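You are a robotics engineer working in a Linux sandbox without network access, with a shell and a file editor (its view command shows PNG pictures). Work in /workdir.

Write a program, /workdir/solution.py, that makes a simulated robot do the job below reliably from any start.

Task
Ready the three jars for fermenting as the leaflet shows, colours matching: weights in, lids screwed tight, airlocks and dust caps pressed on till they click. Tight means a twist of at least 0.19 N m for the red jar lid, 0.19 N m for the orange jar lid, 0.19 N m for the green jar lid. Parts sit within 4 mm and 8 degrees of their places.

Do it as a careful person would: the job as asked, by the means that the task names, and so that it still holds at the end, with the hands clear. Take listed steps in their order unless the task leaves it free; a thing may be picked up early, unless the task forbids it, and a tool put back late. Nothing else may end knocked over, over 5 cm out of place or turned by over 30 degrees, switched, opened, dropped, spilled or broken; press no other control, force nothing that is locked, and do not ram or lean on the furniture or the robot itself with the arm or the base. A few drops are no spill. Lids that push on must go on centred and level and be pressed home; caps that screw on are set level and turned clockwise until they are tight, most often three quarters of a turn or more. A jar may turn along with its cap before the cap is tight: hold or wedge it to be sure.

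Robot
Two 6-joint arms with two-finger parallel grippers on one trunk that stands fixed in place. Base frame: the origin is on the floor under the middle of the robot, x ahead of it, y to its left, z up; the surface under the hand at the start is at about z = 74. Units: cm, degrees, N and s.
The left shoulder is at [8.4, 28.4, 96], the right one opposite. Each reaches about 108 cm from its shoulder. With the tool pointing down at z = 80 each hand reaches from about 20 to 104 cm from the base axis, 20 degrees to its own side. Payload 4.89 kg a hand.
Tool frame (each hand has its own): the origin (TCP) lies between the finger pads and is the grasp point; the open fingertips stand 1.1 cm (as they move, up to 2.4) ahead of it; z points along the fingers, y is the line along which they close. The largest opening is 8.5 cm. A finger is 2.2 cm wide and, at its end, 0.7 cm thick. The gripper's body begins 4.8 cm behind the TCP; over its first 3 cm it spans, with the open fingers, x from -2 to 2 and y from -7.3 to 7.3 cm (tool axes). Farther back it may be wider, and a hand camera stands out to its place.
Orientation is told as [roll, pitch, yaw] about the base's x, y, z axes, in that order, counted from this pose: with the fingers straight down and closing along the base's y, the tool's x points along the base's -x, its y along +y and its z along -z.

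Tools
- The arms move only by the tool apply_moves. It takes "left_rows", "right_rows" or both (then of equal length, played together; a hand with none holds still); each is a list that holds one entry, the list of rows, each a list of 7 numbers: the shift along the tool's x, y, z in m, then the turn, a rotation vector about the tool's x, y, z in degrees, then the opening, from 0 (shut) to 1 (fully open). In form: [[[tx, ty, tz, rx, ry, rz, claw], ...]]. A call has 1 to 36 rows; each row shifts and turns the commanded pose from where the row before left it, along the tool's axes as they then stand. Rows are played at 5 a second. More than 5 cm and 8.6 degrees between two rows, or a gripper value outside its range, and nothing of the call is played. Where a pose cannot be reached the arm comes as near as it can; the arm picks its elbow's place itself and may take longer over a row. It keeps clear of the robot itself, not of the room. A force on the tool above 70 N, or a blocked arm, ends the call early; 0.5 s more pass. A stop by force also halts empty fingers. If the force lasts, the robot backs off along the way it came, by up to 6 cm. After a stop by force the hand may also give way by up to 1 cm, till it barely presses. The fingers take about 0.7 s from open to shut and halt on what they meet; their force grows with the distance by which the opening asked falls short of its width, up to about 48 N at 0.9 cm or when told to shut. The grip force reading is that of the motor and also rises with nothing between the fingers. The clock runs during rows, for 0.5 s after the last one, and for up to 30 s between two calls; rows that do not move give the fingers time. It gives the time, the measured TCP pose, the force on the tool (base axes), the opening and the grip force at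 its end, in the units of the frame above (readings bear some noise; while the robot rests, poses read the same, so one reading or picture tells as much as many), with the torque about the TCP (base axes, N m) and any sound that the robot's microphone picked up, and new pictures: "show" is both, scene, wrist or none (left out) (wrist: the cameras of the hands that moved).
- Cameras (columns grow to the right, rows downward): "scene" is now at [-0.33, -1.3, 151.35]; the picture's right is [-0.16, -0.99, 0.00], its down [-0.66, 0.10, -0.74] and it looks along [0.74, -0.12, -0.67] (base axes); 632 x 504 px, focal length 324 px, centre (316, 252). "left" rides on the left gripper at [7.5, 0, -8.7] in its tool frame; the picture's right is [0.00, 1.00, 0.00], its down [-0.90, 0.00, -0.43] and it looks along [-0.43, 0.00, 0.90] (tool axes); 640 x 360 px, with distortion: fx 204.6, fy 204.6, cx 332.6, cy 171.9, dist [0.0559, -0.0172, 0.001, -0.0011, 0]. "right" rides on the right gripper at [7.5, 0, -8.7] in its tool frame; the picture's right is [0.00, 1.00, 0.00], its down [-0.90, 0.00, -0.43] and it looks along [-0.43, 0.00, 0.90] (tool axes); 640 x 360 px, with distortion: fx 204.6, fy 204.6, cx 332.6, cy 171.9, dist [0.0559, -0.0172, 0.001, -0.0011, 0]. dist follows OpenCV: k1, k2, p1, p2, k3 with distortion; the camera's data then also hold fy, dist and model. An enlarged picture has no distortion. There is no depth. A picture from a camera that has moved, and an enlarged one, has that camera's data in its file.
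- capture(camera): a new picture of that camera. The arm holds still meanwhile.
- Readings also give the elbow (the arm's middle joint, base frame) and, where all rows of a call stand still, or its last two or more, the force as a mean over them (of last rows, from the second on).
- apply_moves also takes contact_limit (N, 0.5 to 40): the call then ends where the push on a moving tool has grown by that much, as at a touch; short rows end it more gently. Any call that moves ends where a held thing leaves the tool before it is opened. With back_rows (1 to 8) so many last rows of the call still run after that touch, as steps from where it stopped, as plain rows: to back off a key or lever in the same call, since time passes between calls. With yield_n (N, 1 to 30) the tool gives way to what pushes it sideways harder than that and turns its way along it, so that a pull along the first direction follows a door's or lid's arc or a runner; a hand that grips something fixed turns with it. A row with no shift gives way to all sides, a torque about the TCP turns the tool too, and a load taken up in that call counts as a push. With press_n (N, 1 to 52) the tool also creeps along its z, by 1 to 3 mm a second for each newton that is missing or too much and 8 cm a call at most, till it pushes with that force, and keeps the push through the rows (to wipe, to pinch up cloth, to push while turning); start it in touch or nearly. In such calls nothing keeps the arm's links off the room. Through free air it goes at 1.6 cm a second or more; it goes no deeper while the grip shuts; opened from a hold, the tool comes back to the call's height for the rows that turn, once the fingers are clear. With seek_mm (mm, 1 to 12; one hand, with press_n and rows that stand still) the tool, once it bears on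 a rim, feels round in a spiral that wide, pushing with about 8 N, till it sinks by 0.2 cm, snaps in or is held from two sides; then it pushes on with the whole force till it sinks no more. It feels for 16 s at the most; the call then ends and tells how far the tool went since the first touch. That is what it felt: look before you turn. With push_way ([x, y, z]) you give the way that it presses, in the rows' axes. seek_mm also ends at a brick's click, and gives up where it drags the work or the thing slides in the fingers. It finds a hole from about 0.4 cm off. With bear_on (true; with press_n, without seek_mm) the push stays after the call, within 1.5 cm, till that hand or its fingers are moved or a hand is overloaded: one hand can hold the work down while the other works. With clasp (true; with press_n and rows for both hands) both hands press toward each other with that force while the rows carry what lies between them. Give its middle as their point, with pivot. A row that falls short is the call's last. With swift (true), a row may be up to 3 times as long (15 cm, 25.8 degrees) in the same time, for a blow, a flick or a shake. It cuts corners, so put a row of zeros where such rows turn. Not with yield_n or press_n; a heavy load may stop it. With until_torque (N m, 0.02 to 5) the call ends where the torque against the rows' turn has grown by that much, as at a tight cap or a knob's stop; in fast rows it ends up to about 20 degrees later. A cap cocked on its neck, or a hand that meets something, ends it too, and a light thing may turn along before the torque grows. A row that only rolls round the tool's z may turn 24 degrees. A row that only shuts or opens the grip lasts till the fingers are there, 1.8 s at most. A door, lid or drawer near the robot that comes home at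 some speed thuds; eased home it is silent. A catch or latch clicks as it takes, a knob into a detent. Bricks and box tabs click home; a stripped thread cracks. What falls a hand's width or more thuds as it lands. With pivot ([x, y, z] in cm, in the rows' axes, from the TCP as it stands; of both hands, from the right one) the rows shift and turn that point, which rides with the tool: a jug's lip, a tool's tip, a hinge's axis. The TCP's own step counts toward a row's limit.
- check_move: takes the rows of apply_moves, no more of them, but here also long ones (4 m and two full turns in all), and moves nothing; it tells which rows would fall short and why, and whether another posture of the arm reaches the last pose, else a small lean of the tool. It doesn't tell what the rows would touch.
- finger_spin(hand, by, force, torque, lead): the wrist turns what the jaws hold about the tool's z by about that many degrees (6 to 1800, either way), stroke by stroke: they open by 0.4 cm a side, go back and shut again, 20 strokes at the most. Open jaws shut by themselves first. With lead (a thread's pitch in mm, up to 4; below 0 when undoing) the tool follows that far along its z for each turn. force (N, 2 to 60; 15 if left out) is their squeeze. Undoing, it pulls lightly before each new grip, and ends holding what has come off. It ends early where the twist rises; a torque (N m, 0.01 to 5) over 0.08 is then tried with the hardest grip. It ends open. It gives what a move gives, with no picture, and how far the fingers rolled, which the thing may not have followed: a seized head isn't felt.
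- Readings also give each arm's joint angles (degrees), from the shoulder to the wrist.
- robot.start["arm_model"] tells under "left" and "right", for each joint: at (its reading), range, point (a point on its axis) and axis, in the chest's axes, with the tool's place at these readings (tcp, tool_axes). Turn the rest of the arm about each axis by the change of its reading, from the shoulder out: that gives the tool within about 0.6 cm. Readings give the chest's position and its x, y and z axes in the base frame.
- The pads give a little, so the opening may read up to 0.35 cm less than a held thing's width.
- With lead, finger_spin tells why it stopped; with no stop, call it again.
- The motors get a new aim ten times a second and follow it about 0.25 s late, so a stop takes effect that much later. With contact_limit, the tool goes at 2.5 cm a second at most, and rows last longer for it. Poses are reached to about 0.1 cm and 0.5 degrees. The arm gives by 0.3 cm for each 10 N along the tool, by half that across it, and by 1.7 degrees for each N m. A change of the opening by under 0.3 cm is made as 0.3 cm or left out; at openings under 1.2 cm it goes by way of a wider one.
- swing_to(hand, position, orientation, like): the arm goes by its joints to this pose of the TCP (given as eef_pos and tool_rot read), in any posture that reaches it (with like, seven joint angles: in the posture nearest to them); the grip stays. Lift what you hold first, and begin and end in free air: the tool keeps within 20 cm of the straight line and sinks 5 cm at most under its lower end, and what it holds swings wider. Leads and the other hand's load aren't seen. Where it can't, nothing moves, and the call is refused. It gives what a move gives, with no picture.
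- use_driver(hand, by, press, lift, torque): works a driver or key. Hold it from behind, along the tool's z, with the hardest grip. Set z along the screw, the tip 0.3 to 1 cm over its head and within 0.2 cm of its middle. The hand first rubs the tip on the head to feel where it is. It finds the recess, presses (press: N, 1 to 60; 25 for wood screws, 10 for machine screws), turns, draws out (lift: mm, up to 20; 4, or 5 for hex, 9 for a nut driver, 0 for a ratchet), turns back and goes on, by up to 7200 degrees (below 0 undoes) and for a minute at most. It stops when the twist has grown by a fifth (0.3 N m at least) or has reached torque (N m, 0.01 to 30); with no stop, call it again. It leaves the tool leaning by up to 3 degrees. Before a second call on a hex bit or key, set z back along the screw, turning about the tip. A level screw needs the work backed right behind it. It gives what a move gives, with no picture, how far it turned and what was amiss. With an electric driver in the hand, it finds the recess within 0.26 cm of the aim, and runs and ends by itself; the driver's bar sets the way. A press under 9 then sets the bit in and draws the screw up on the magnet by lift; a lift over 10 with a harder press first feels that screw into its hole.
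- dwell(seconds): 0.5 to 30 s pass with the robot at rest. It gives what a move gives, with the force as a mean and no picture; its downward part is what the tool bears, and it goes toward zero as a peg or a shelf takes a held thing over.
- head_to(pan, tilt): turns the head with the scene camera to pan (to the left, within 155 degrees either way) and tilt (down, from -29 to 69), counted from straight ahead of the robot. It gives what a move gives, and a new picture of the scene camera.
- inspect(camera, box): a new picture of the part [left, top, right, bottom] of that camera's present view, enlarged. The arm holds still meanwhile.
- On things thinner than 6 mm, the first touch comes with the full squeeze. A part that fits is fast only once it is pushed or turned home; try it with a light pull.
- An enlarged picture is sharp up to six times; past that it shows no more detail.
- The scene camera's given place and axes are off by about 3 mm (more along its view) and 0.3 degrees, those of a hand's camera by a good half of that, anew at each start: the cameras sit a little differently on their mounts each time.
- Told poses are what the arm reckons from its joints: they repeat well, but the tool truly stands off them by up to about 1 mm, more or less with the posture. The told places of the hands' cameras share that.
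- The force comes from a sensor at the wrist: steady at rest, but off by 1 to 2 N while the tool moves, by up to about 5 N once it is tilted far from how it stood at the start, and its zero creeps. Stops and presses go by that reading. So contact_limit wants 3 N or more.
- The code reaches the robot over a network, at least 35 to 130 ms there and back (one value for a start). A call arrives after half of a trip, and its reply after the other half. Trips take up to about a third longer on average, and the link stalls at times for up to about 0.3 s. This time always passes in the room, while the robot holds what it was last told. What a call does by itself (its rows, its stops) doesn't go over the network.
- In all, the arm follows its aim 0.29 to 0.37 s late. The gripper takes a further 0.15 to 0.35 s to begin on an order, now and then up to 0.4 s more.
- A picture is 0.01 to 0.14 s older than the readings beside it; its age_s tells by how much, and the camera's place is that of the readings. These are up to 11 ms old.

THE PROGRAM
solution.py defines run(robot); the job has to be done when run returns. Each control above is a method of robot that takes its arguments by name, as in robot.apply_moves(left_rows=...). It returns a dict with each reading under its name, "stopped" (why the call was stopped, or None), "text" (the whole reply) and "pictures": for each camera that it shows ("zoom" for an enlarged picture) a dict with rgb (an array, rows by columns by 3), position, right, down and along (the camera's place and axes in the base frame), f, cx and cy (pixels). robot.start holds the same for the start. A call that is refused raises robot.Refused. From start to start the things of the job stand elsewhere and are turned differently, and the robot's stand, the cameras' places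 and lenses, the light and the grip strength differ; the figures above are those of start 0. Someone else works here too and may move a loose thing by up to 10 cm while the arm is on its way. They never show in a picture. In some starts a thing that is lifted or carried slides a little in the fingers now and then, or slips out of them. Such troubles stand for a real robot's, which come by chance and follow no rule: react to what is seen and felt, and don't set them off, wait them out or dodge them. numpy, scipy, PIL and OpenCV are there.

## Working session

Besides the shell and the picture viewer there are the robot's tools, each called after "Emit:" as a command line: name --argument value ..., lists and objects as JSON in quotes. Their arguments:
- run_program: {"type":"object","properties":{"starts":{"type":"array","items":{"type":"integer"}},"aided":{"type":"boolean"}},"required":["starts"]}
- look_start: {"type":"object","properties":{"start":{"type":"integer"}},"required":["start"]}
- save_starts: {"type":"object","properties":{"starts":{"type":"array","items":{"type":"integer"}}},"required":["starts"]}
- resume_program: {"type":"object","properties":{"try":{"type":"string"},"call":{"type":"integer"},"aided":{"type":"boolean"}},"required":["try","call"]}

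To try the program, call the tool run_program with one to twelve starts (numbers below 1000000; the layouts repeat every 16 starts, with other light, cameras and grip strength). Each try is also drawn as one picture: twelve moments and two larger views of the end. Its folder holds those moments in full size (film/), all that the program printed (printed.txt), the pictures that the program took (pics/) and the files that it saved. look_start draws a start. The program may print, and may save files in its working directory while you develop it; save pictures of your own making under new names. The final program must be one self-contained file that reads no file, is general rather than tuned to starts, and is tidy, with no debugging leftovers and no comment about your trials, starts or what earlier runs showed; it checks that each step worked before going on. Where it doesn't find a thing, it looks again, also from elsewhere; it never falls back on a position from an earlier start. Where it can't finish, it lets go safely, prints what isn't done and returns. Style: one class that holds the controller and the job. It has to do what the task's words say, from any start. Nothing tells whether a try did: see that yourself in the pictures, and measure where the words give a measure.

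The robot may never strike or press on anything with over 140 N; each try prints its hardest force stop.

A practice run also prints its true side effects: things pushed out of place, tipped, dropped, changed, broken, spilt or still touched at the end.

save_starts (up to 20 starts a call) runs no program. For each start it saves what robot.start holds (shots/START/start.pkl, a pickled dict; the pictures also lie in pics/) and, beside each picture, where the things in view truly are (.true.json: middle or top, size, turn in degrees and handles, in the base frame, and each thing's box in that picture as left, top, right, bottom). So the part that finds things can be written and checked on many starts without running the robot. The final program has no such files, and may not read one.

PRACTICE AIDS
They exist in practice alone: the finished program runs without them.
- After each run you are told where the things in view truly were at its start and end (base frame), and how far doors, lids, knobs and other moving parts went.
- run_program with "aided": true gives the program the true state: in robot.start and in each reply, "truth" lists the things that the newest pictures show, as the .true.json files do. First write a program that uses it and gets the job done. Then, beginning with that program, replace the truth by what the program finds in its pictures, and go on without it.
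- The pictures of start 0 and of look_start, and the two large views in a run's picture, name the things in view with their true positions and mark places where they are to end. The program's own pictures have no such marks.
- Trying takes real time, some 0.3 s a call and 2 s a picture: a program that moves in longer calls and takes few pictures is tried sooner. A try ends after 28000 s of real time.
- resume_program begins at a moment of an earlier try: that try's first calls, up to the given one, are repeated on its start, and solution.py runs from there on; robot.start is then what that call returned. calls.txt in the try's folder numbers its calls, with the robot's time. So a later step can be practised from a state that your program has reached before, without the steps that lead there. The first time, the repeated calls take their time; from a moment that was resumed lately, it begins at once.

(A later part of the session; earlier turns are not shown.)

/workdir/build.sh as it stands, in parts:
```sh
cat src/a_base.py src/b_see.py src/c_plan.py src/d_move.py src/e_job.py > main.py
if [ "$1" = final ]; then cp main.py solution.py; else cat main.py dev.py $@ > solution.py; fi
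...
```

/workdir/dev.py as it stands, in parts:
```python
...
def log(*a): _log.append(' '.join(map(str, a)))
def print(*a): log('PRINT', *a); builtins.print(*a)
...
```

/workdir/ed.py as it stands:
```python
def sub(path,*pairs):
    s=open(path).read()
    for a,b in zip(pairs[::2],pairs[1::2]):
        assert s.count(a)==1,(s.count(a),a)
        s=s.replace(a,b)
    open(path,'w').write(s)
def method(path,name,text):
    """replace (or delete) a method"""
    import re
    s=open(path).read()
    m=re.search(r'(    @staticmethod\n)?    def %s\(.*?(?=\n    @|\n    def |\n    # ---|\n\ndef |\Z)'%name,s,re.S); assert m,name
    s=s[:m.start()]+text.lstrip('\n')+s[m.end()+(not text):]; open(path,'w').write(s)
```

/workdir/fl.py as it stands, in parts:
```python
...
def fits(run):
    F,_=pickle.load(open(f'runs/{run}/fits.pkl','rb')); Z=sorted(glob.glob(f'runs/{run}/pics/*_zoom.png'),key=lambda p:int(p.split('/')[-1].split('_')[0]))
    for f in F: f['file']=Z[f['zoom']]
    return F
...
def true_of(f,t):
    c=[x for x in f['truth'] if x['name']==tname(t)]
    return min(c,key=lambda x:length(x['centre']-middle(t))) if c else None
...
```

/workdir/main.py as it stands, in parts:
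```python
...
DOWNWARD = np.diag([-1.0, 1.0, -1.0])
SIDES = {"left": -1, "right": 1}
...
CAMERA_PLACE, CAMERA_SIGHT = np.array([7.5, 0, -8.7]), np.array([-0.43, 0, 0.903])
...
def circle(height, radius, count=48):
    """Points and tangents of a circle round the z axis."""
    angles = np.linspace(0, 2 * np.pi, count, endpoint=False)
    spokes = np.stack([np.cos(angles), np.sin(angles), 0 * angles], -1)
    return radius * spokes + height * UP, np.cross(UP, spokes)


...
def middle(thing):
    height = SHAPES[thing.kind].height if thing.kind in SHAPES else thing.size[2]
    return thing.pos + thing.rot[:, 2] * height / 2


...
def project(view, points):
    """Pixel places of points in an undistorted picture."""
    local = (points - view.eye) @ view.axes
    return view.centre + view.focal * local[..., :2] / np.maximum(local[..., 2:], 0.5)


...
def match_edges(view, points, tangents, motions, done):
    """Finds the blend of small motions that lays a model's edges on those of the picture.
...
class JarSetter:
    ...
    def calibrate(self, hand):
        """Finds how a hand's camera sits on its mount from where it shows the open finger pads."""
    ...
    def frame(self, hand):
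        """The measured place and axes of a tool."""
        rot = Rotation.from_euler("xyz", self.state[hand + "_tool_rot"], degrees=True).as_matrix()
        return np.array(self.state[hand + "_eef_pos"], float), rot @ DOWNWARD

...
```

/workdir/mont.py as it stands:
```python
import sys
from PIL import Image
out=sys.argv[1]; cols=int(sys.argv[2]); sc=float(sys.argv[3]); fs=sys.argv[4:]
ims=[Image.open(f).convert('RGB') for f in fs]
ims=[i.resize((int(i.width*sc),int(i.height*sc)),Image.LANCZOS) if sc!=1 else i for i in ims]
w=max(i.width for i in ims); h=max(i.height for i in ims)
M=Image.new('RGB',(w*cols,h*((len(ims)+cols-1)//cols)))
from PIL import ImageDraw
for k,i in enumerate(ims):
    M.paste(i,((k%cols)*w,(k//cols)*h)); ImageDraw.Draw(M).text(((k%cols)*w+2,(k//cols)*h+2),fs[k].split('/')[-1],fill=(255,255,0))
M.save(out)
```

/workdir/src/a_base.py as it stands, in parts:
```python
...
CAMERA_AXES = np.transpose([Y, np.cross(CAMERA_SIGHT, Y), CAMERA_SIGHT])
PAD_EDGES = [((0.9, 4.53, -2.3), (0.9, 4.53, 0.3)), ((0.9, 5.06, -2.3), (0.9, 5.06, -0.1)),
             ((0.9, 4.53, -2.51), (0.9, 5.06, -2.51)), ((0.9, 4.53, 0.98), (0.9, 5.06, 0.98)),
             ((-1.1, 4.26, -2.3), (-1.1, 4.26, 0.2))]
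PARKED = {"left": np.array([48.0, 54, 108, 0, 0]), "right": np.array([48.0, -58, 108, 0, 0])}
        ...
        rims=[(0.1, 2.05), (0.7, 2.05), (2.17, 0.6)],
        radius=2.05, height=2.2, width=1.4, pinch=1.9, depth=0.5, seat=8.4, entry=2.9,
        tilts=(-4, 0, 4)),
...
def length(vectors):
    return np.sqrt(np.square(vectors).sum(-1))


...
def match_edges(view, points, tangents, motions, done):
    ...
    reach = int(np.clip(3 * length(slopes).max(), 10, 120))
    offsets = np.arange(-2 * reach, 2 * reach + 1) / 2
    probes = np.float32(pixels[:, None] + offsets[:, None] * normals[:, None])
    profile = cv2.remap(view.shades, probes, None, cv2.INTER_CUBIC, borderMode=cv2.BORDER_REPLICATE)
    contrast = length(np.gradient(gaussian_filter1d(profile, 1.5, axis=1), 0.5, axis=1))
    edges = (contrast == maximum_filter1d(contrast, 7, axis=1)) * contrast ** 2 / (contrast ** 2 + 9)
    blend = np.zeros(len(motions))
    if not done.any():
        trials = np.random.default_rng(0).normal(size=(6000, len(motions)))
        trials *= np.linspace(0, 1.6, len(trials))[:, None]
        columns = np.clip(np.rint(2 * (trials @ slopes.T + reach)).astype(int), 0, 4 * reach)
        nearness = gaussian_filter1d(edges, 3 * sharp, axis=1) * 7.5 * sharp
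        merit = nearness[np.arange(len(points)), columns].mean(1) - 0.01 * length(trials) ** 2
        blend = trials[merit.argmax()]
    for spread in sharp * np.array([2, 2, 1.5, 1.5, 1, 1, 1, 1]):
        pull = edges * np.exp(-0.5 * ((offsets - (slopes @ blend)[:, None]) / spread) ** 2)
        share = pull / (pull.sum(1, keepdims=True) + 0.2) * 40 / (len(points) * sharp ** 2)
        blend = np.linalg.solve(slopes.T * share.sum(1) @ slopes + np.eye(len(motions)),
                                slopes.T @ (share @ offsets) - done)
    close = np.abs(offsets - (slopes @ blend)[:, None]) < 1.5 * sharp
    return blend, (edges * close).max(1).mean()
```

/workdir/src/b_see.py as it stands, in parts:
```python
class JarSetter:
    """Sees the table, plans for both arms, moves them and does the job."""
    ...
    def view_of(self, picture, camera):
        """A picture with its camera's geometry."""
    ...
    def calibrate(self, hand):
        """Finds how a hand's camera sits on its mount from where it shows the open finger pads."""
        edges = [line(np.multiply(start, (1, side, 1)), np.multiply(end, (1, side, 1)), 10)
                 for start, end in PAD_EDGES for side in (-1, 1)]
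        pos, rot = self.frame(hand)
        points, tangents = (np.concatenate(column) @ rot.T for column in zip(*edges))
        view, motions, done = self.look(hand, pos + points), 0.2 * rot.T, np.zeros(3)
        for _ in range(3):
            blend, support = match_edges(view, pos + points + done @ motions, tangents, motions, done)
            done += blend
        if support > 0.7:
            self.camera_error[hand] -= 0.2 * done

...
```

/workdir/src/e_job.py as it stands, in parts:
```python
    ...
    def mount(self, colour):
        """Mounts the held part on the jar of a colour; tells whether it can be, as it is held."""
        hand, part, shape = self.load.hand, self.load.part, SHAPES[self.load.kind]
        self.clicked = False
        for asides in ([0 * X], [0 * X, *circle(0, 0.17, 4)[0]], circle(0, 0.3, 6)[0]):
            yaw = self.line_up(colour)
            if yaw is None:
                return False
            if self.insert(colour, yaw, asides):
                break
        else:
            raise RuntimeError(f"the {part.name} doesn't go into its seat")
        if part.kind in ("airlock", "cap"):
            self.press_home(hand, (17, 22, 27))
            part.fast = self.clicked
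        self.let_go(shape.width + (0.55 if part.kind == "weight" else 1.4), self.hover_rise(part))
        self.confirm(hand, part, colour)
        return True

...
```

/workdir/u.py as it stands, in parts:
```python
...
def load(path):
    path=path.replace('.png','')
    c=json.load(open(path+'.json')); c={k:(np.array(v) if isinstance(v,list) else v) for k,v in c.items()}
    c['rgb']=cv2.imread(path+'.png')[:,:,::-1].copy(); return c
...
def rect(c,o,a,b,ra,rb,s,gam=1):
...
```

```bash
cd /workdir && cat > lg.sh <<'E'
# lg.sh run 'sed range'
sed -n "$2" runs/$1/log.txt | sed 's/stopped in row/SR/; s/the torque grew by the amount asked.*/TQ/; s/ (right hand)//; s/ (left hand)//; s/TOUCH.*/TOUCH/; s/  */ /g; s/\[ /[/g; s/ \]/]/g; s/, / /g' | sed "s/'//g; s/contact_limit/cl/" | cut -c1-${3:-190}
E
chmod +x lg.sh; grep -n "MOUNT\|PRINT\|ASIDE" runs/013_start27/log.txt | head -20; n=$(grep -n "MOUNT first weight" runs/013_start27/log.txt | head -1 | cut -d: -f1); ./lg.sh 013_start27 "$((n-11)),$((n+22))p"
```

```text
41:MOUNT orange jar orange
63:MOUNT red jar red
86:MOUNT green jar green
118:MOUNT first weight green
129:PRINT Trying again: the first weight doesn't sit in its place.
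157:MOUNT second weight red
168:PRINT Trying again: the second weight doesn't sit in its place.
197:PRINT Trying again: the left arm didn't get where it should.
202:PRINT Trying again: the left arm didn't get where it should.
207:PRINT Trying again: the left arm didn't get where it should.
212:PRINT Trying again: the left arm didn't get where it should.
217:PRINT Trying again: the left arm didn't get where it should.
222:PRINT Trying again: the left arm didn't get where it should.
227:PRINT Trying again: the left arm didn't get where it should.
232:PRINT Trying again: the left arm didn't get where it should.
237:PRINT Trying again: the left arm didn't get where it should.
238:PRINT Giving up: the left arm didn't get where it should. Not done: red lid, orange lid, green lid, red cap, orange cap, green cap, red airlock, orange airlock, green airlock, first weight, second weight, third weight.
TAKE first weight [72.37 7.04 75.1] right [72.37 7.04 77.85 -0. 0.] open 4.2 cost 3.2 direct True
 #84 t162.6 travel l n21 [48.22 54.15 107.87 -0.2 -0.2] F [0.3 -0.2 -0.6] M [0.03 0.03 -0.01] w 6.92 0.0 
 #85 t167.6 travel r n22 [72.4 7.09 81.88 0.1 -0.2] F [0.1 0.0 -0.4] M [0.0 -0.03 0.0] w 4.32 0.1 
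 fit37 z26 refind first weight q0.84 d[-0.02 0.03 0.] err [0.15 -0.02 0.] tilt 0.0/0 
 fit38 z26 refind first weight q0.84 d[-0.02 0.04 0.] err [0.15 -0.02 0.] tilt 0.0/0 
 #87 t168.6 glide r n1 [72.33 7.05 81.12 0.1 -0.2] F [-0.2 -1.1 -0.6] M [0.17 -0.04 0.01] w 4.32 0.0 
 #88 t170.9 glide r n8 [72.39 7.04 77.81 -0.4 0.3] F [0.7 -0.2 0.0] M [0.04 0.07 0.02] w 4.32 0.1 {cl: 5} 
 fit39 z27 refind first weight q0.92 d[0. -0.02 0.] err [0.15 -0.04 0.] tilt 0.0/0 
 fit40 z27 refind first weight q0.93 d[0. -0.02 0.] err [0.15 -0.04 0.] tilt 0.0/0 
 #90 t172.9 grip r n2 [72.39 7.04 77.79 -0.4 0.3] F [0.7 -0.7 -0.2] M [0.09 0.06 0.03] w 1.4 47.7 
 #91 t174.4 glide r n4 [72.38 7.03 82.03 -0.4 0.3] F [0.5 -0.1 -0.8] M [0.02 0.04 -0.01] w 1.4 47.6 
MOUNT first weight green
 #92 t177.7 travel r n13 [84.13 -5.87 91.31 0.3 0.6] F [0.3 -0.8 -0.4] M [0.11 0.0 0.0] w 1.4 47.9 
 fit41 z28 check_load first weight q0.84 d[-0.03 -0.02 0.05] err [0.08 0. 0.07] tilt 0.4/1 prior err [0.11 0.02 0.02] tilt 0.4/1
 fit42 z28 check_load first weight q0.84 d[-0.04 -0.01 0.07] err [0.07 0. 0.09] tilt 0.7/1 prior err [0.11 0.02 0.02] tilt 0.4/1
 fit43 z28 check_load first weight q0.84 d[-0.04 -0.01 0.07] err [0.07 0. 0.09] tilt 0.7/1 prior err [0.11 0.02 0.02] tilt 0.4/1
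 fit44 z28 find_seat green jar q1.19 d[0.11 -0.01 0.04] err [0.06 -0.02 0.09] tilt 0.0/0 
 #94 t179.4 glide r n4 [81.21 -5.82 89.8 -0.2 0.3] F [0.2 -0.8 -1.2] M [0.12 -0.02 0.0] w 1.4 47.6 
 #95 t184.3 insert r n21 [81.23 -5.91 86.21 -0.2 0.2] F [0.4 -0.8 -0.2] M [0.09 0.01 0.03] w 1.4 47.3 {cl: 3.5} SR 21: TOUCH
 #96 t185.7 grip r n2 [81.22 -5.92 86.23 -0.2 -0.] F [0.4 -0.7 0.3] M [0.06 0.14 0.02] w 1.84 0.0 
 #97 t187.2 glide r n4 [81.18 -5.97 90.32 -0.2 -0.] F [1.1 -0.6 -4.5] M [0.07 0.12 -0.01] w 1.88 0.2 
 fit45 z29 find_seated first weight q0.33 d[-0.3 0.07 -0.17] err [-0.14 0.05 -4.07] tilt 0.0/0 
PRINT Trying again: the first weight doesnt sit in its place.
 #99 t192.0 travel r n20 [48.12 -58.06 108.05 -0.2 0.1] F [0.6 -0.6 -3.3] M [0.07 0.06 0.01] w 1.88 0.0 
 #103 t197.7 travel l n21 [83.26 -2.16 90.68 59.8 -29.9] F [0.3 0.0 -0.5] M [-0.03 0.06 0.0] w 8.53 0.0 
 fit46 z33 find_seated first weight q0.00 d[0. 0. 0.] err [5.77 -14.81 8.6] tilt 0.0/0 
 fit47 z33 find_seated first weight q0.37 d[-0.01 -0.15 0.1] err [1.89 -22.52 8.7] tilt 0.0/0 
 fit48 z33 find_seated first weight q0.66 d[0.19 0.66 0.53] err [-1.55 -29.46 9.13] tilt 0.0/0 
 #105 t202.9 travel l n21 [47.87 53.88 107.87 0.2 -0.1] F [0.6 -0.3 -0.2] M [0.05 0.07 0.0] w 8.53 0.0 
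 #106 t209.7 travel r n18 [92.98 -29.34 86.43 -74.33 -31.4] F [-7.2 -8.2 31.4] M [0.48 1.16 0.55] w 2.28 0.0 
 #107 t212.2 travel r n5 [93.82 -29.09 83.87 -74.95 -29.9] F [-3.2 -3.1 14.1] M [0.47 0.88 0.51] w 2.52 0.1 
 #108 t214.0 travel r n5 [93.84 -29.14 83.9 -75.35 -29.7] F [0.1 1.2 2.9] M [0.42 0.31 0.16] w 2.52 0.1 
 #109 t218.3 travel r n18 [47.75 -57.89 107.65 -0.01 0.9] F [-0.3 0.0 -3.3] M [0.08 -0.07 0.01] w 2.56 0.1 
 #110 t223.0 travel l n20 [94.94 14.4 90.71 -255.3 -30.1] F [0.3 -0.1 -0.7] M [-0.11 0.0 -0.01] w 8.53 0.0 
```

```bash
cd /workdir && grep -n "MOUNT\|PRINT\|ASIDE" runs/013_start20/log.txt | head -22; n=$(grep -n "MOUNT first weight" runs/013_start20/log.txt | head -1 | cut -d: -f1); ./lg.sh 013_start20 "$((n-5)),$((n+14))p"
```

```text
18:PRINT Trying again: the green jar doesn't lie as the grasp was planned.
31:MOUNT red jar red
55:PRINT Trying again: the orange jar is no longer where it was.
70:MOUNT green jar green
111:PRINT Trying again: the seat of the green jar isn't to be seen clearly.
112:ASIDE green jar
133:MOUNT green jar green
162:PRINT Trying again: the orange jar is no longer where it was.
184:PRINT Trying again: the orange jar slipped out of the fingers.
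256:MOUNT first weight red
267:PRINT Trying again: the first weight doesn't sit in its place.
292:PRINT Trying again: the right arm didn't get where it should.
307:MOUNT second weight red
336:PRINT Trying again: the seat of the second weight isn't to be seen clearly.
337:ASIDE second weight
357:MOUNT second weight red
386:PRINT Trying again: the seat of the second weight isn't to be seen clearly.
387:ASIDE second weight
408:MOUNT second weight red
437:PRINT Trying again: the seat of the second weight isn't to be seen clearly.
438:ASIDE second weight
458:MOUNT second weight red
 #176 t306.3 glide r n8 [68.26 2.11 77.79 0. -0.1] F [-0.2 -0.7 0.6] M [0.09 -0.02 -0.01] w 4.19 0.0 {cl: 5} 
 fit126 z77 refind first weight q0.90 d[0.02 0.02 0.] err [0.14 0.03 0.] tilt 0.0/0 
 fit127 z77 refind first weight q0.90 d[0.02 0.02 0.] err [0.14 0.03 0.] tilt 0.0/0 
 #178 t308.2 grip r n2 [68.26 2.1 77.8 0. -0.1] F [-0.1 -0.8 0.7] M [0.08 -0.02 0.0] w 1.34 37.5 
 #179 t309.8 glide r n4 [68.27 2.06 81.97 0. -0.] F [-0.1 -0.3 0.3] M [0.05 -0.02 -0.02] w 1.34 37.7 
MOUNT first weight red
 #180 t313.7 travel r n16 [91.52 -23.38 91.36 -45.1 0.2] F [0.2 0.0 -0.5] M [0.0 0.03 -0.01] w 1.34 37.6 
 fit128 z78 check_load first weight q0.77 d[-0.03 0.04 0.06] err [-0.01 -0.04 0.02] tilt 0.3/0 prior err [0.02 -0.08 -0.04] tilt 0.3/0
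 fit129 z78 check_load first weight q0.78 d[-0.03 0.03 0.07] err [-0.01 -0.04 0.03] tilt 0.5/0 prior err [0.02 -0.08 -0.04] tilt 0.3/0
 fit130 z78 check_load first weight q0.77 d[-0.03 0.04 0.07] err [-0.01 -0.04 0.03] tilt 0.4/0 prior err [0.02 -0.08 -0.04] tilt 0.3/0
 fit131 z78 find_seat red jar q1.14 d[0.03 -0.04 0.03] err [0.03 -0.08 0.08] tilt 0.0/0 
 #182 t315.5 glide r n4 [89.52 -21.13 89.81 -45.1 -0.2] F [0.0 -0.8 -0.4] M [0.11 -0.01 -0.01] w 1.34 38.3 
 #183 t320.4 insert r n21 [89.58 -21.29 86.21 -45.1 -0.5] F [0.4 -0.6 0.7] M [0.11 0.04 0.0] w 1.34 37.6 {cl: 3.5} SR 21: TOUCH
 #184 t322.0 grip r n2 [89.58 -21.28 86.22 -45.1 -0.6] F [0.6 -0.1 0.7] M [0.17 0.09 -0.03] w 1.82 0.2 
 #185 t323.5 glide r n4 [89.55 -21.24 90.3 -45.1 -0.3] F [-0.4 -0.4 -3.1] M [0.05 -0.08 -0.02] w 1.82 0.1 
 fit132 z79 find_seated first weight q0.29 d[-0.08 0.25 -0.04] err [-0.05 0.26 -3.94] tilt 0.0/0 
PRINT Trying again: the first weight doesnt sit in its place.
 #187 t328.0 travel r n18 [48.05 -58.11 107.73 0.1 0.4] F [0.2 -0.4 -3.3] M [0.04 0.02 -0.02] w 1.82 0.0 
 #191 t333.1 travel r n18 [90.57 -25.4 90.42 -75. -29.7] F [-1.0 -0.5 -3.3] M [-0.1 -0.17 -0.12] w 2.3 0.1 
 fit133 z83 find_seated first weight q0.35 d[-0. 0.21 0.04] err [-0.68 3.12 -4.46] tilt 0.0/29 
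```

```bash
cd /workdir && for r in 013_start17 012_start5; do grep -A9 "MOUNT .* weight" runs/$r/log.txt | grep " grip \|find_seated" | cut -c1-150; done; python - <<'E'
from fl import *
from u import rect
Z=sorted(glob.glob('runs/012_start5/pics/*_zoom.png'))
st=pickle.load(open('shots/5/start.pkl','rb')); J=JarSetter(Record(start=st)); h='right'
J.camera_error[h]=np.array([.26,-.18,-.2]); c=load(Z[1]); c['position']=J.view_of(c,h).eye; pos,rot=J.frame(h)
cv2.imwrite('v/a.png',np.hstack([rect(c,pos+rot@np.array([.65,s*4.26,1.1]),s*rot[:,1],-rot[:,2],(-.5,2.5),(-.5,3.5),130,.5) for s in(-1,1)]))
E
```

```text
  #89 t163.6 grip r n2 [ 85.79 -20.78  86.28   0.2   -0.6 ] F [-1.1, -0.8, 0.9] M [0.08, -0.06, 0.01] w 1.88 0.0  
  #118 t220.6 grip r n2 [ 86.16 -12.28  86.23  -0.3    0.1 ] F [-1.4, -1.1, 0.7] M [0.13, -0.07, 0.01] w 1.92 0.1  
  #147 t281.2 grip r n2 [  86.27   -3.84   86.26 -135.     -0.3 ] F [-0.7, -0.2, 1.0] M [0.07, -0.1, 0.02] w 1.88 0.1  
  #90 t172.1 grip r n2 [ 86.39 -24.83  86.27   0.3   -0.2 ] F [0.8, 0.2, 0.6] M [0.02, 0.01, 0.0] w 1.87 0.1  
  #118 t228.9 grip r n2 [ 86.18 -16.23  86.31  -0.     0.2 ] F [0.9, 0.5, 0.6] M [0.01, 0.03, 0.0] w 1.87 0.0  
  #159 t299.6 grip r n2 [ 86.07  -7.51  86.28 -45.1   -0.3 ] F [0.4, -0.7, 0.3] M [-0.02, 0.0, -0.01] w 1.87 0.0  
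```

View /workdir/v/a.png

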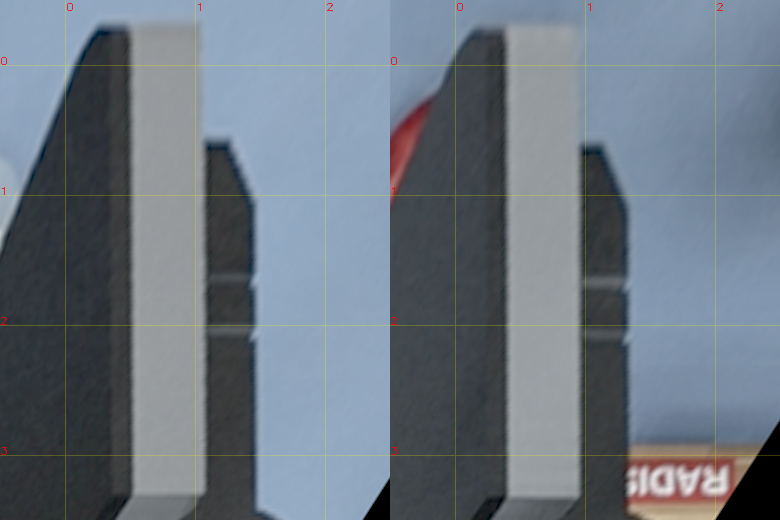

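```bash
cd /workdir && ./lg.sh 013_start20 '3,18p;43,86p' 150 | awk '!(/fit/ && $2==p && $3==q && $4==r){print} {p=$2;q=$3;r=$4}'
```

```text
votes 0.6
 #9 t14.2 travel r n20 [89.53 -15.77 84.53 -59.95 -30.] F [-1.3 -0.1 0.2] M [-0.05 -0.19 -0.13] w 8.51 0.1 
 fit0 z5 refind holder q0.95 d[0.2 -0.44 0.] err [-0.03 0.03 0.] tilt 0.0/0 
votes 0.0
cam {scene: array([0.2  -0.44 0.]) left: array([0. 0. 0.]) right: array([-0.12 -0.02 -0.01])} missing []
ADVANCE jar call 10
TAKE green jar [78. 30.17 79.25] left [77.76 30.17 82.39 0. 15.] open 8.3 cost 5.7 direct True
 #11 t19.6 travel r n20 [48.04 -57.92 108.2 0. -0.1] F [-0.2 0.5 0.0] M [-0.07 -0.03 0.0] w 8.51 0.0 
 #12 t23.1 travel l n14 [77.73 30.19 87.89 0.07 15.] F [-0.7 -0.6 0.9] M [0.04 -0.07 0.02] w 8.51 0.1 
 fit2 z6 refind green jar q0.23 d[-0.21 -0.3 0.] err [-2.01 6.07 0.05] tilt 0.0/0 
 fit4 z7 search green jar q0.60 d[-0.28 0.17 0.] err [-0.45 0.37 0.05] tilt 0.0/0 
 fit5 z8 refind green jar q0.70 d[-0.13 -0.13 0.] err [-0.58 0.24 0.05] tilt 0.0/0 
PRINT Trying again: the green jar doesnt lie as the grasp was planned.
TAKE orange jar [93.93 33.62 79.25] left [93.47 33.62 82.3 0. 30.] open 8.3 cost 7.9 direct True
 #32 t60.9 travel r n18 [47.91 -57.96 108.01 0.1 0.4] F [-0.3 -0.4 0.5] M [0.04 -0.04 0.0] w 6.91 0.0 
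 #33 t65.0 travel l n17 [93.54 33.69 87.86 0.1 30.1] F [-0.5 -0.7 0.5] M [0.08 -0.01 0.01] w 8.51 0.0 
 fit16 z13 refind orange jar q0.67 d[-0.73 0.08 0.] err [-0.4 0.19 0.05] tilt 0.0/0 
 #35 t67.0 glide l n1 [92.68 33.43 86.79 0.1 30.1] F [-0.2 -0.9 0.0] M [0.1 -0.04 0.04] w 8.51 0.1 
 #36 t69.7 glide l n10 [92.71 33.41 82.41 0.1 30.1] F [-0.3 -0.7 1.1] M [0.07 0.02 0.01] w 8.51 0.1 {cl: 5} 
 fit18 z14 refind orange jar q0.42 d[-0.23 -0.07 0.] err [-0.65 -0.16 0.05] tilt 0.0/0 
 fit20 z15 search orange jar q0.38 d[0.22 -0.04 0.] err [3.03 -0.03 0.05] tilt 0.0/0 
 #39 t72.8 glide l n5 [92.7 33.4 87.8 0.1 30.1] F [0.0 -0.8 0.2] M [0.08 0.0 0.01] w 8.51 0.1 
PRINT Trying again: the orange jar is no longer where it was.
 #40 t76.9 travel l n17 [48.21 54.15 108.19 -0.5 -0.1] F [-0.2 -0.5 0.5] M [0.07 -0.04 -0.01] w 8.51 0.0 
ADVANCE jar call 43
TAKE green jar [79.22 24.04 79.25] left [78.99 24.04 82.39 -0. 15.] open 8.3 cost 5.7 direct True
 #44 t81.8 travel l n16 [79.06 24.08 87.9 0.27 14.6] F [-0.2 -0.5 0.9] M [0.04 0.0 0.0] w 8.51 0.2 
 fit22 z19 refind green jar q0.67 d[0.12 -0.03 0.] err [-0.46 0.21 0.05] tilt 0.0/0 
 #46 t83.0 glide l n1 [79.06 24.01 86.88 -0.25 15.2] F [0.5 0.1 1.1] M [-0.05 0.09 0.0] w 8.51 0.0 
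 #47 t85.7 glide l n10 [79.17 24.03 82.38 0.28 15.1] F [0.3 -0.6 0.9] M [0.07 0.04 0.0] w 8.51 0.1 {cl: 5} 
 fit24 z20 refind green jar q0.53 d[-0.37 0.09 0.] err [-0.83 0.3 0.05] tilt 0.0/0 
 fit26 z21 search green jar q0.67 d[-0.7 0.23 0.] err [-0.86 0.31 0.05] tilt 0.0/0 
 #50 t87.3 glide l n2 [78.71 24.14 82.45 -0.28 15.1] F [0.8 -0.9 0.5] M [0.1 0.12 0.01] w 8.51 0.0 {cl: 5} 
 #51 t89.6 grip l n2 [78.7 24.09 82.49 -0.33 15.2] F [0.4 -1.2 3.5] M [0.1 0.07 -0.01] w 5.47 37.7 
 #52 t91.3 glide l n5 [78.72 24.14 87.9 -0.25 15.] F [0.6 -1.1 -3.0] M [0.11 0.11 0.0] w 5.47 37.3 
MOUNT green jar green
 #53 t94.3 travel l n11 [88.89 -4.58 87.45 -0.1 15.2] F [-0.4 -0.2 -2.5] M [0.02 0.01 -0.02] w 5.44 37.0 
 fit27 z22 check_load green jar q0.68 d[0.19 -0. -0.14] err [-0.58 0.01 -0.13] tilt 0.0/0 prior err [-0.77 0.02 0.01] tilt 0.0/0
 fit30 z22 find_seat holder q0.53 d[-0.22 -0.04 0.] err [-0.26 -0.01 0.] tilt 0.0/0 
 fit31 z23 refind holder q0.51 d[-0.23 -0.05 0.] err [-0.26 -0.03 0.] tilt 0.0/0 
 fit33 z23 search holder q0.51 d[-0.04 -0.24 0.] err [-0.26 -0.02 0.] tilt 0.0/0 
 #56 t97.0 travel l n5 [87.94 -4.59 87.95 0.4 15.6] F [-0.3 -1.0 -2.8] M [0.13 -0.02 0.0] w 5.44 37.5 
 fit36 z24 check_load green jar q0.98 d[0.02 0.01 -0.] err [0.08 0.07 -0.49] tilt 0.0/1 prior err [0.06 0.06 -0.49] tilt 0.0/1
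 fit39 z24 find_seat holder q0.43 d[-0.01 0.01 0.] err [-0.04 0.03 0.] tilt 0.0/0 
 fit40 z25 refind holder q0.46 d[0.01 -0. 0.] err [-0.03 0.02 0.] tilt 0.0/0 
```

```bash
cd /workdir && cat > t10.py <<'E'
"""replay pad calibration"""
import sys
from fl import *
import main
ims=[]
for run in sys.argv[1:]:
    n=int(run.split('start')[1]); Z=sorted(glob.glob(f'runs/{run}/pics/*_zoom.png'))
    for h,z in zip(SIDES,Z):
        c=load(z); st=pickle.load(open(f'shots/{n%16}/start.pkl','rb'))
        st[h+'_eef_pos']=c['position']-DOWNWARD@CAMERA_PLACE; st[h+'_tool_rot']=[0,0,0]
        J=JarSetter(Record(start=st,inspect=lambda **k:dict(pictures=dict(zoom=c)))); Q=[]
        def me(v,P,T,m,d):
            b,q=match_edges(v,P,T,m,d); Q.append((q,(d+b)*-.2,v,P+b@m)); return b,q
        main.match_edges=me; J.calibrate(h); q,d,v,P=Q[-1]; print(run,h,[round(x[0],2) for x in Q],d,J.camera_error[h])
        im=(255*(v.rgb[:,:,::-1]/255.)**.6).astype(np.uint8).copy()
        for p in project(v,P): cv2.circle(im,tuple(np.round(p*16).astype(int).tolist()),12,(0,255,255),-1,cv2.LINE_AA,4)
        if q<.75: ims.append(im)
if ims: cv2.imwrite('v/a.png',np.vstack(ims))
E
python t10.py 012_start5 013_start17 013_start27 013_start20; python t6.py 013_start17 013_start27 013_start20
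```

```text
012_start5 left [np.float32(0.94), np.float32(0.94), np.float32(0.94)] [-0.16 -0.05 -0.07] [-0.16 -0.05 -0.07]
012_start5 right [np.float32(0.85), np.float32(0.94), np.float32(0.95)] [ 0.22 -0.12 -0.22] [ 0.22 -0.12 -0.22]
013_start17 left [np.float32(0.94), np.float32(0.96), np.float32(0.95)] [-0.05 -0.01  0.13] [-0.05 -0.01  0.13]
013_start17 right [np.float32(0.88), np.float32(0.95), np.float32(0.95)] [ 0.11 -0.02 -0.27] [ 0.11 -0.02 -0.27]
013_start27 left [np.float32(0.94), np.float32(0.95), np.float32(0.95)] [-0.12  0.05 -0.19] [-0.12  0.05 -0.19]
013_start27 right [np.float32(0.94), np.float32(0.96), np.float32(0.97)] [-0.07 -0.11  0.03] [-0.07 -0.11  0.03]
013_start20 left [np.float32(0.59), np.float32(0.61), np.float32(0.67)] [-0.04 -0.04 -0.22] [0. 0. 0.]
013_start20 right [np.float32(0.96), np.float32(0.97), np.float32(0.96)] [-0.12 -0.02 -0.01] [-0.12 -0.02 -0.01]
013_start17 left 13 used [-0.05 -0.01  0.13] true [-0.    0.    0.12] rot [-0.01 -0.01  0.03] sd [0.03 0.03 0.02] res 0.029 before 0.064
013_start17 right 33 used [ 0.11 -0.02 -0.27] true [ 0.09 -0.02 -0.24] rot [-0.07  0.09 -0.05] sd [0.03 0.03 0.02] res 0.034 before 0.045
013_start27 left 15 used [-0.12  0.05 -0.19] true [-0.06  0.05 -0.14] rot [-0.04 -0.05 -0.05] sd [0.04 0.03 0.02] res 0.035 before 0.067
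013_start27 right 5 used [-0.06 -0.11  0.02] true [ 0.01 -0.08  0.1 ] rot [-0.01 -0.    0.01] sd [0.07 0.04 0.12] res 0.026 before 0.085
013_start20 left 5 used [0. 0. 0.] true [-0.16 -0.12 -0.24] rot [ 0.05 -0.05 -0.1 ] sd [0.06 0.04 0.1 ] res 0.099 before 0.354
013_start20 right 29 used [-0.12 -0.02 -0.01] true [-0.02  0.01  0.01] rot [ 0.03 -0.15  0.03] sd [0.04 0.03 0.03] res 0.042 before 0.071
```

View /workdir/v/a.png

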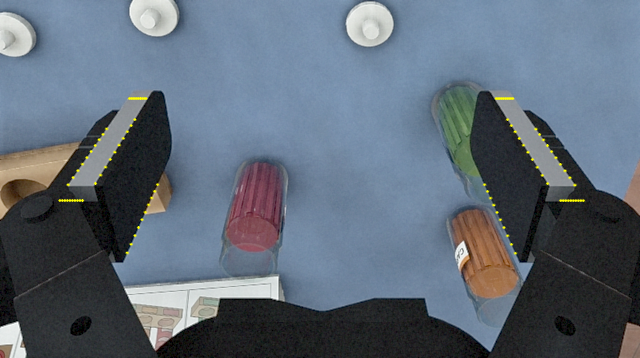

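```bash
cd /workdir && python - <<'E'
from ed import *
A,B,P,M,J='src/a_base.py','src/b_see.py','src/c_plan.py','src/d_move.py','src/e_job.py'
sub(A,'''        trials = np.random.default_rng(0).normal(size=(6000, len(motions)))
        trials *= np.linspace(0, 1.6, len(trials))[:, None]
        columns = np.clip(np.rint(2 * (trials @ slopes.T + reach)).astype(int), 0, 4 * reach)
        nearness = gaussian_filter1d(edges, 3 * sharp, axis=1) * 7.5 * sharp
        merit = nearness[np.arange(len(points)), columns].mean(1) - 0.01 * length(trials) ** 2
        blend = trials[merit.argmax()]
''','''        chance = np.random.default_rng(0)
        nearness = gaussian_filter1d(edges, 3 * sharp, axis=1) * 7.5 * sharp
        trials = chance.normal(size=(5000, len(motions))) * np.linspace(0, 1.6, 5000)[:, None]
        for _ in range(4):
            columns = np.clip(np.rint(2 * (trials @ slopes.T + reach)).astype(int), 0, 4 * reach)
            merit = nearness[np.arange(len(points)), columns].mean(1) - 0.01 * length(trials) ** 2
            best = trials[np.argsort(-merit)[:60]]
            a, b, c = chance.choice(best, (3, 1500))
            trials = np.concatenate([best, a + (b - c) * chance.normal(size=(1500, 1))])
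        blend = best[0]
''',
'''PAD_EDGES = [((0.9, 4.53, -2.3), (0.9, 4.53, 0.3)), ((0.9, 5.06, -2.3), (0.9, 5.06, -0.1)),
             ((0.9, 4.53, -2.51), (0.9, 5.06, -2.51)), ((0.9, 4.53, 0.98), (0.9, 5.06, 0.98)),
             ((-1.1, 4.26, -2.3), (-1.1, 4.26, 0.2))]''',
'''PAD_EDGES = [((0.94, 4.53, -2.3), (0.94, 4.53, 0.3)), ((0.94, 5.06, -2.3), (0.94, 5.06, -0.1)),
             ((0.94, 4.53, -2.48), (0.94, 5.06, -2.48)), ((0.94, 4.53, 1.01), (0.94, 5.06, 1.01)),
             ((-1.06, 4.26, -2.3), (-1.06, 4.26, 0.2))]''',
'pinch=1.9, depth=0.5, seat=8.4','pinch=1.9, depth=0.4, seat=8.4')
sub(B,'0.2 * rot.T, np.zeros(3)','0.35 * rot.T, np.zeros(3)','-= 0.2 * done','-= 0.35 * done')
sub(J,'(0.55 if part.kind == "weight" else 1.4)','(0.22 if part.kind == "weight" else 1.4)')
sub('t10.py','*-.2','*-.35','round(x[0],2)','round(float(x[0]),2)')
E
./build.sh; python t10.py 012_start5 013_start17 013_start27 013_start20; ./lg.sh 013_start20 '163,200p' 170 | awk '!(/fit/ && $2==p && $3==q && $4==r){print} {p=$2;q=$3;r=$4}'; grep -n "find_seated orange jar" runs/013_start20/log.txt | cut -c1-150
```

```text
012_start5 left [0.95, 0.94, 0.94] [-0.12 -0.05 -0.04] [-0.12 -0.05 -0.04]
012_start5 right [0.86, 0.95, 0.95] [ 0.27 -0.12 -0.2 ] [ 0.27 -0.12 -0.2 ]
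013_start17 left [0.94, 0.96, 0.96] [-0.01 -0.01  0.16] [-0.01 -0.01  0.16]
013_start17 right [0.89, 0.95, 0.95] [ 0.15 -0.02 -0.25] [ 0.15 -0.02 -0.25]
013_start27 left [0.94, 0.95, 0.95] [-0.08  0.05 -0.16] [-0.08  0.05 -0.16]
013_start27 right [0.94, 0.96, 0.97] [-0.03 -0.11  0.06] [-0.03 -0.11  0.06]
013_start20 left [0.77, 0.94, 0.94] [-0.01 -0.04 -0.56] [-0.01 -0.04 -0.56]
013_start20 right [0.97, 0.96, 0.97] [-0.08 -0.02  0.01] [-0.08 -0.02  0.01]
 #96 t168.6 travel l n17 [48.15 54.04 108.2 -0.4 -0.] F [0.1 -0.6 0.4] M [0.09 0.03 -0.04] w 8.29 0.0 
ADVANCE jar call 99
TAKE orange jar [93.87 33.65 79.25] left [93.41 33.65 82.3 0. 30.] open 8.3 cost 9.3 direct True
 #100 t173.7 travel l n17 [93.45 33.88 87.73 0. 29.8] F [-0.1 -0.1 0.4] M [0.0 0.03 -0.04] w 8.29 0.1 
 fit85 z42 refind orange jar q0.71 d[-0.72 -0.22 0.] err [-0.45 -0.06 0.05] tilt 0.0/0 
 #102 t174.8 glide l n1 [92.74 33.48 86.83 0.1 29.8] F [0.4 0.0 0.4] M [-0.01 0.09 -0.04] w 8.29 0.1 
 #103 t177.8 glide l n11 [92.68 33.5 82.25 0.05 30.3] F [-0.8 -1.1 -0.1] M [0.11 -0.1 0.05] w 8.29 0.1 {cl: 5} 
 fit87 z43 refind orange jar q0.45 d[-0.21 -0.08 0.] err [-0.65 -0.14 0.05] tilt 0.0/0 
 fit89 z44 search orange jar q0.45 d[-0.34 0.33 0.] err [2.48 0.49 0.05] tilt 0.0/0 
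 fit92 z45 refind orange jar q0.49 d[0.08 0.03 0.] err [1.18 0.26 0.05] tilt 0.0/0 
 fit94 z46 search orange jar q0.37 d[0.1 0.14 0.] err [2.79 0.34 0.05] tilt 0.0/0 
 #109 t182.1 glide l n2 [93.47 33.47 82.3 0.05 30.3] F [0.2 -1.0 0.5] M [0.1 0.05 0.02] w 8.29 0.1 {cl: 5} 
 #110 t184.4 grip l n2 [93.45 33.47 82.32 0.05 30.1] F [-0.8 -0.6 0.4] M [0.08 0.19 0.0] w 5.44 38.1 
 #111 t186.4 glide l n5 [93.5 33.51 87.81 0.05 30.1] F [0.2 -1.0 0.8] M [0.09 0.07 0.03] w 4.42 0.1 SR 5: the held thing left the tool; the commanded pose is now the 
 #112 t188.1 glide l n5 [93.51 33.51 87.83 0.05 30.1] F [-0.1 -0.8 0.6] M [0.07 0.01 0.03] w 0.0 28.3 
PRINT Trying again: the orange jar slipped out of the fingers.
 #113 t192.3 travel l n17 [47.99 54. 108.02 -0.1 -0.2] F [0.2 -0.6 0.4] M [0.08 0.01 -0.02] w 0.0 28.0 
 #117 t197.2 travel l n18 [93.55 29.66 84.7 -89.65 -29.9] F [0.7 -0.5 -0.5] M [0.09 0.08 0.08] w 8.48 0.1 
 fit96 z50 search orange jar q0.33 d[0.23 0.25 0.] err [-1.42 -0.67 2.45] tilt 0.0/90 
 fit99 z50 find_seated orange jar q0.00 d[0. 0. 0.] err [-11.93 -49.79 3.45] tilt 0.0/90 
 #119 t201.9 travel l n18 [48.18 54.12 108.29 -0.1 -0.4] F [0.3 -0.1 -0.1] M [0.02 0.01 0.0] w 8.48 0.1 
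 #120 t205.9 travel r n16 [91.84 -48.22 84.65 -74.95 -29.9] F [-0.9 0.5 0.1] M [-0.11 -0.13 -0.1] w 8.48 0.0 
 fit100 z51 find_seated orange jar q0.00 d[0. 0. 0.] err [-11.93 -49.79 3.45] tilt 0.0/90 
 #122 t209.1 travel r n11 [90.46 -17.32 90.64 -74.95 -30.] F [-1.3 -0.2 -0.2] M [-0.02 -0.19 -0.14] w 8.48 0.0 
 fit101 z52 find_seated orange jar q0.47 d[0.11 -0.09 0.07] err [-11.81 -49.89 3.52] tilt 0.0/90 
 #124 t212.3 travel r n11 [97.04 -26.7 84.71 -90. -30.2] F [-1.0 0.3 -0.1] M [-0.09 -0.14 -0.12] w 8.48 0.1 
 fit102 z53 find_seated orange jar q0.37 d[-0.06 -0.21 -0.17] err [-11.98 -50.01 3.28] tilt 0.0/90 
ADVANCE jar call 125
 #126 t217.0 travel r n19 [47.86 -57.83 107.83 -0.4 0.3] F [-0.4 0.2 -0.1] M [-0.03 -0.06 -0.01] w 8.48 0.0 
 #130 t221.9 travel l n18 [93.52 29.61 84.72 -90.05 -30.1] F [1.1 -0.8 -0.2] M [0.06 0.13 0.11] w 8.48 0.0 
190:  fit99 z50 find_seated orange jar q0.00 d[0. 0. 0.] err [-11.93 -49.79   3.45] tilt 0.0/90 
193:  fit100 z51 find_seated orange jar q0.00 d[0. 0. 0.] err [-11.93 -49.79   3.45] tilt 0.0/90 
195:  fit101 z52 find_seated orange jar q0.47 d[ 0.11 -0.09  0.07] err [-11.81 -49.89   3.52] tilt 0.0/90 
197:  fit102 z53 find_seated orange jar q0.37 d[-0.06 -0.21 -0.17] err [-11.98 -50.01   3.28] tilt 0.0/90 
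203:  fit105 z57 find_seated orange jar q0.00 d[0. 0. 0.] err [-11.93 -49.79   3.45] tilt 0.0/90 
206:  fit106 z58 find_seated orange jar q0.00 d[0. 0. 0.] err [-11.93 -49.79   3.45] tilt 0.0/90 
208:  fit107 z59 find_seated orange jar q0.47 d[ 0.09 -0.09 -0.09] err [-11.84 -49.88   3.36] tilt 0.0/90 
210:  fit108 z60 find_seated orange jar q0.43 d[ 0.09 -0.07 -0.21] err [-11.84 -49.86   3.24] tilt 0.0/90 
212:  fit109 z61 find_seated orange jar q0.00 d[0. 0. 0.] err [-11.93 -49.79   3.45] tilt 0.0/90 
214:  fit110 z62 find_seated orange jar q0.00 d[0. 0. 0.] err [-11.93 -49.79   3.45] tilt 0.0/90 
216:  fit111 z63 find_seated orange jar q0.00 d[0. 0. 0.] err [-11.93 -49.79   3.45] tilt 0.0/90 
218:  fit112 z64 find_seated orange jar q0.00 d[0. 0. 0.] err [-11.93 -49.79   3.45] tilt 0.0/90 
220:  fit113 z65 find_seated orange jar q0.00 d[0. 0. 0.] err [-11.93 -49.79   3.45] tilt 0.0/90 
222:  fit114 z66 find_seated orange jar q0.00 d[0. 0. 0.] err [-11.93 -49.79   3.45] tilt 0.0/90 
225:  fit115 z67 find_seated orange jar q0.00 d[0. 0. 0.] err [-11.93 -49.79   3.45] tilt 0.0/90 
227:  fit116 z68 find_seated orange jar q0.00 d[0. 0. 0.] err [-11.93 -49.79   3.45] tilt 0.0/90 
229:  fit117 z69 find_seated orange jar q0.00 d[0. 0. 0.] err [-11.93 -49.79   3.45] tilt 0.0/90 
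231:  fit118 z70 find_seated orange jar q0.00 d[0. 0. 0.] err [-11.93 -49.79   3.45] tilt 0.0/90 
234:  fit119 z71 find_seated orange jar q0.00 d[0. 0. 0.] err [-11.93 -49.79   3.45] tilt 0.0/90 
236:  fit120 z72 find_seated orange jar q0.00 d[0. 0. 0.] err [-11.93 -49.79   3.45] tilt 0.0/90 
238:  fit121 z73 find_seated orange jar q0.00 d[0. 0. 0.] err [-11.93 -49.79   3.45] tilt 0.0/90 
240:  fit122 z74 find_seated orange jar q0.34 d[0.12 0.06 0.07] err [-11.81 -49.74   3.52] tilt 0.0/90 
243:  fit123 z75 find_seated orange jar q0.63 d[-0.12 -0.07 -0.  ] err [-12.05 -49.87   3.45] tilt 0.0/90 
```

```bash
cd /workdir
Z=($(ls runs/013_start20/pics/*zoom.png)); python mont.py v/a.png 3 0.8 ${Z[42]} ${Z[43]} ${Z[44]} ${Z[47]} ${Z[50]} ${Z[75]}; grep -n "^11[0-3]" runs/013_start20/calls.txt | cut -c1-300
cat > t11.py <<'E'
"""support statistics of logged fits"""
import sys,collections
from fl import *
S=collections.defaultdict(dict)
for run in sys.argv[1:]:
  for f in fits(run):
    o=pickle.loads(f['out']); x=true_of(f,o)
    if x is None: continue
    e=length(middle(o)-x['centre']); k=(run,f['zoom'],o.name); D=S[o.kind,f['by']]
    if k not in D or D[k][0]<f['q']: D[k]=(f['q'],e)
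for k,D in sorted(S.items()):
    a=np.array(list(D.values())); g=a[a[:,1]<.45]; b=a[a[:,1]>=.45]
    print(*k,'good',len(g),np.percentile(g[:,0],[0,10,50]) if len(g) else '','err',np.percentile(g[:,1],[50,90,100]) if len(g) else '','| bad',len(b),np.sort(b[:,0])[::-1][:5])
E
python t11.py 013_start17 013_start27
```

```text
110:110 184.4 s apply_moves
111:111 186.4 s apply_moves
112:112 188.1 s apply_moves
113:113 192.3 s apply_moves
airlock check_load good 3 [0.78 0.78 0.78] err [0.05 0.09 0.1 ] | bad 0 []
airlock find_seat good 3 [0.83 0.83 0.85] err [0.08 0.1  0.1 ] | bad 0 []
airlock find_seated good 5 [0.76 0.76 0.82] err [0.09 0.12 0.13] | bad 0 []
airlock refind good 7 [0.7  0.73 0.79] err [0.07 0.1  0.11] | bad 0 []
cap check_load good 3 [0.78 0.78 0.82] err [0.08 0.12 0.12] | bad 0 []
cap find_seated good 3 [0.86 0.87 0.9 ] err [0.04 0.08 0.09] | bad 0 []
cap refind good 7 [0.88 0.9  0.92] err [0.05 0.06 0.07] | bad 0 []
holder find_seat good 7 [0.79 0.83 0.92] err [0.08 0.1  0.12] | bad 0 []
holder refind good 6 [0.91 0.92 0.94] err [0.08 0.12 0.13] | bad 0 []
jar check_load good 7 [0.91 0.95 1.03] err [0.09 0.14 0.15] | bad 0 []
jar find_seat good 8 [0.97 1.04 1.18] err [0.1  0.12 0.12] | bad 0 []
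jar find_seated good 6 [1.   1.02 1.19] err [0.11 0.14 0.15] | bad 0 []
jar refind good 12 [0.75 0.78 0.99] err [0.1  0.14 0.22] | bad 0 []
lid check_load good 3 [0.84 0.84 0.86] err [0.12 0.17 0.18] | bad 0 []
lid find_seat good 3 [0.82 0.82 0.83] err [0.06 0.07 0.07] | bad 0 []
lid find_seated good 6 [0.84 0.84 0.87] err [0.07 0.09 0.1 ] | bad 0 []
lid refind good 6 [0.79 0.83 0.87] err [0.06 0.08 0.08] | bad 0 []
weight check_load good 8 [0.78 0.78 0.82] err [0.09 0.12 0.15] | bad 0 []
weight find_seated good 3 [0.8  0.82 0.9 ] err [0.1  0.11 0.11] | bad 10 [0.66 0.5  0.48 0.39 0.39]
weight refind good 17 [0.8  0.83 0.89] err [0.09 0.15 0.16] | bad 0 []
```

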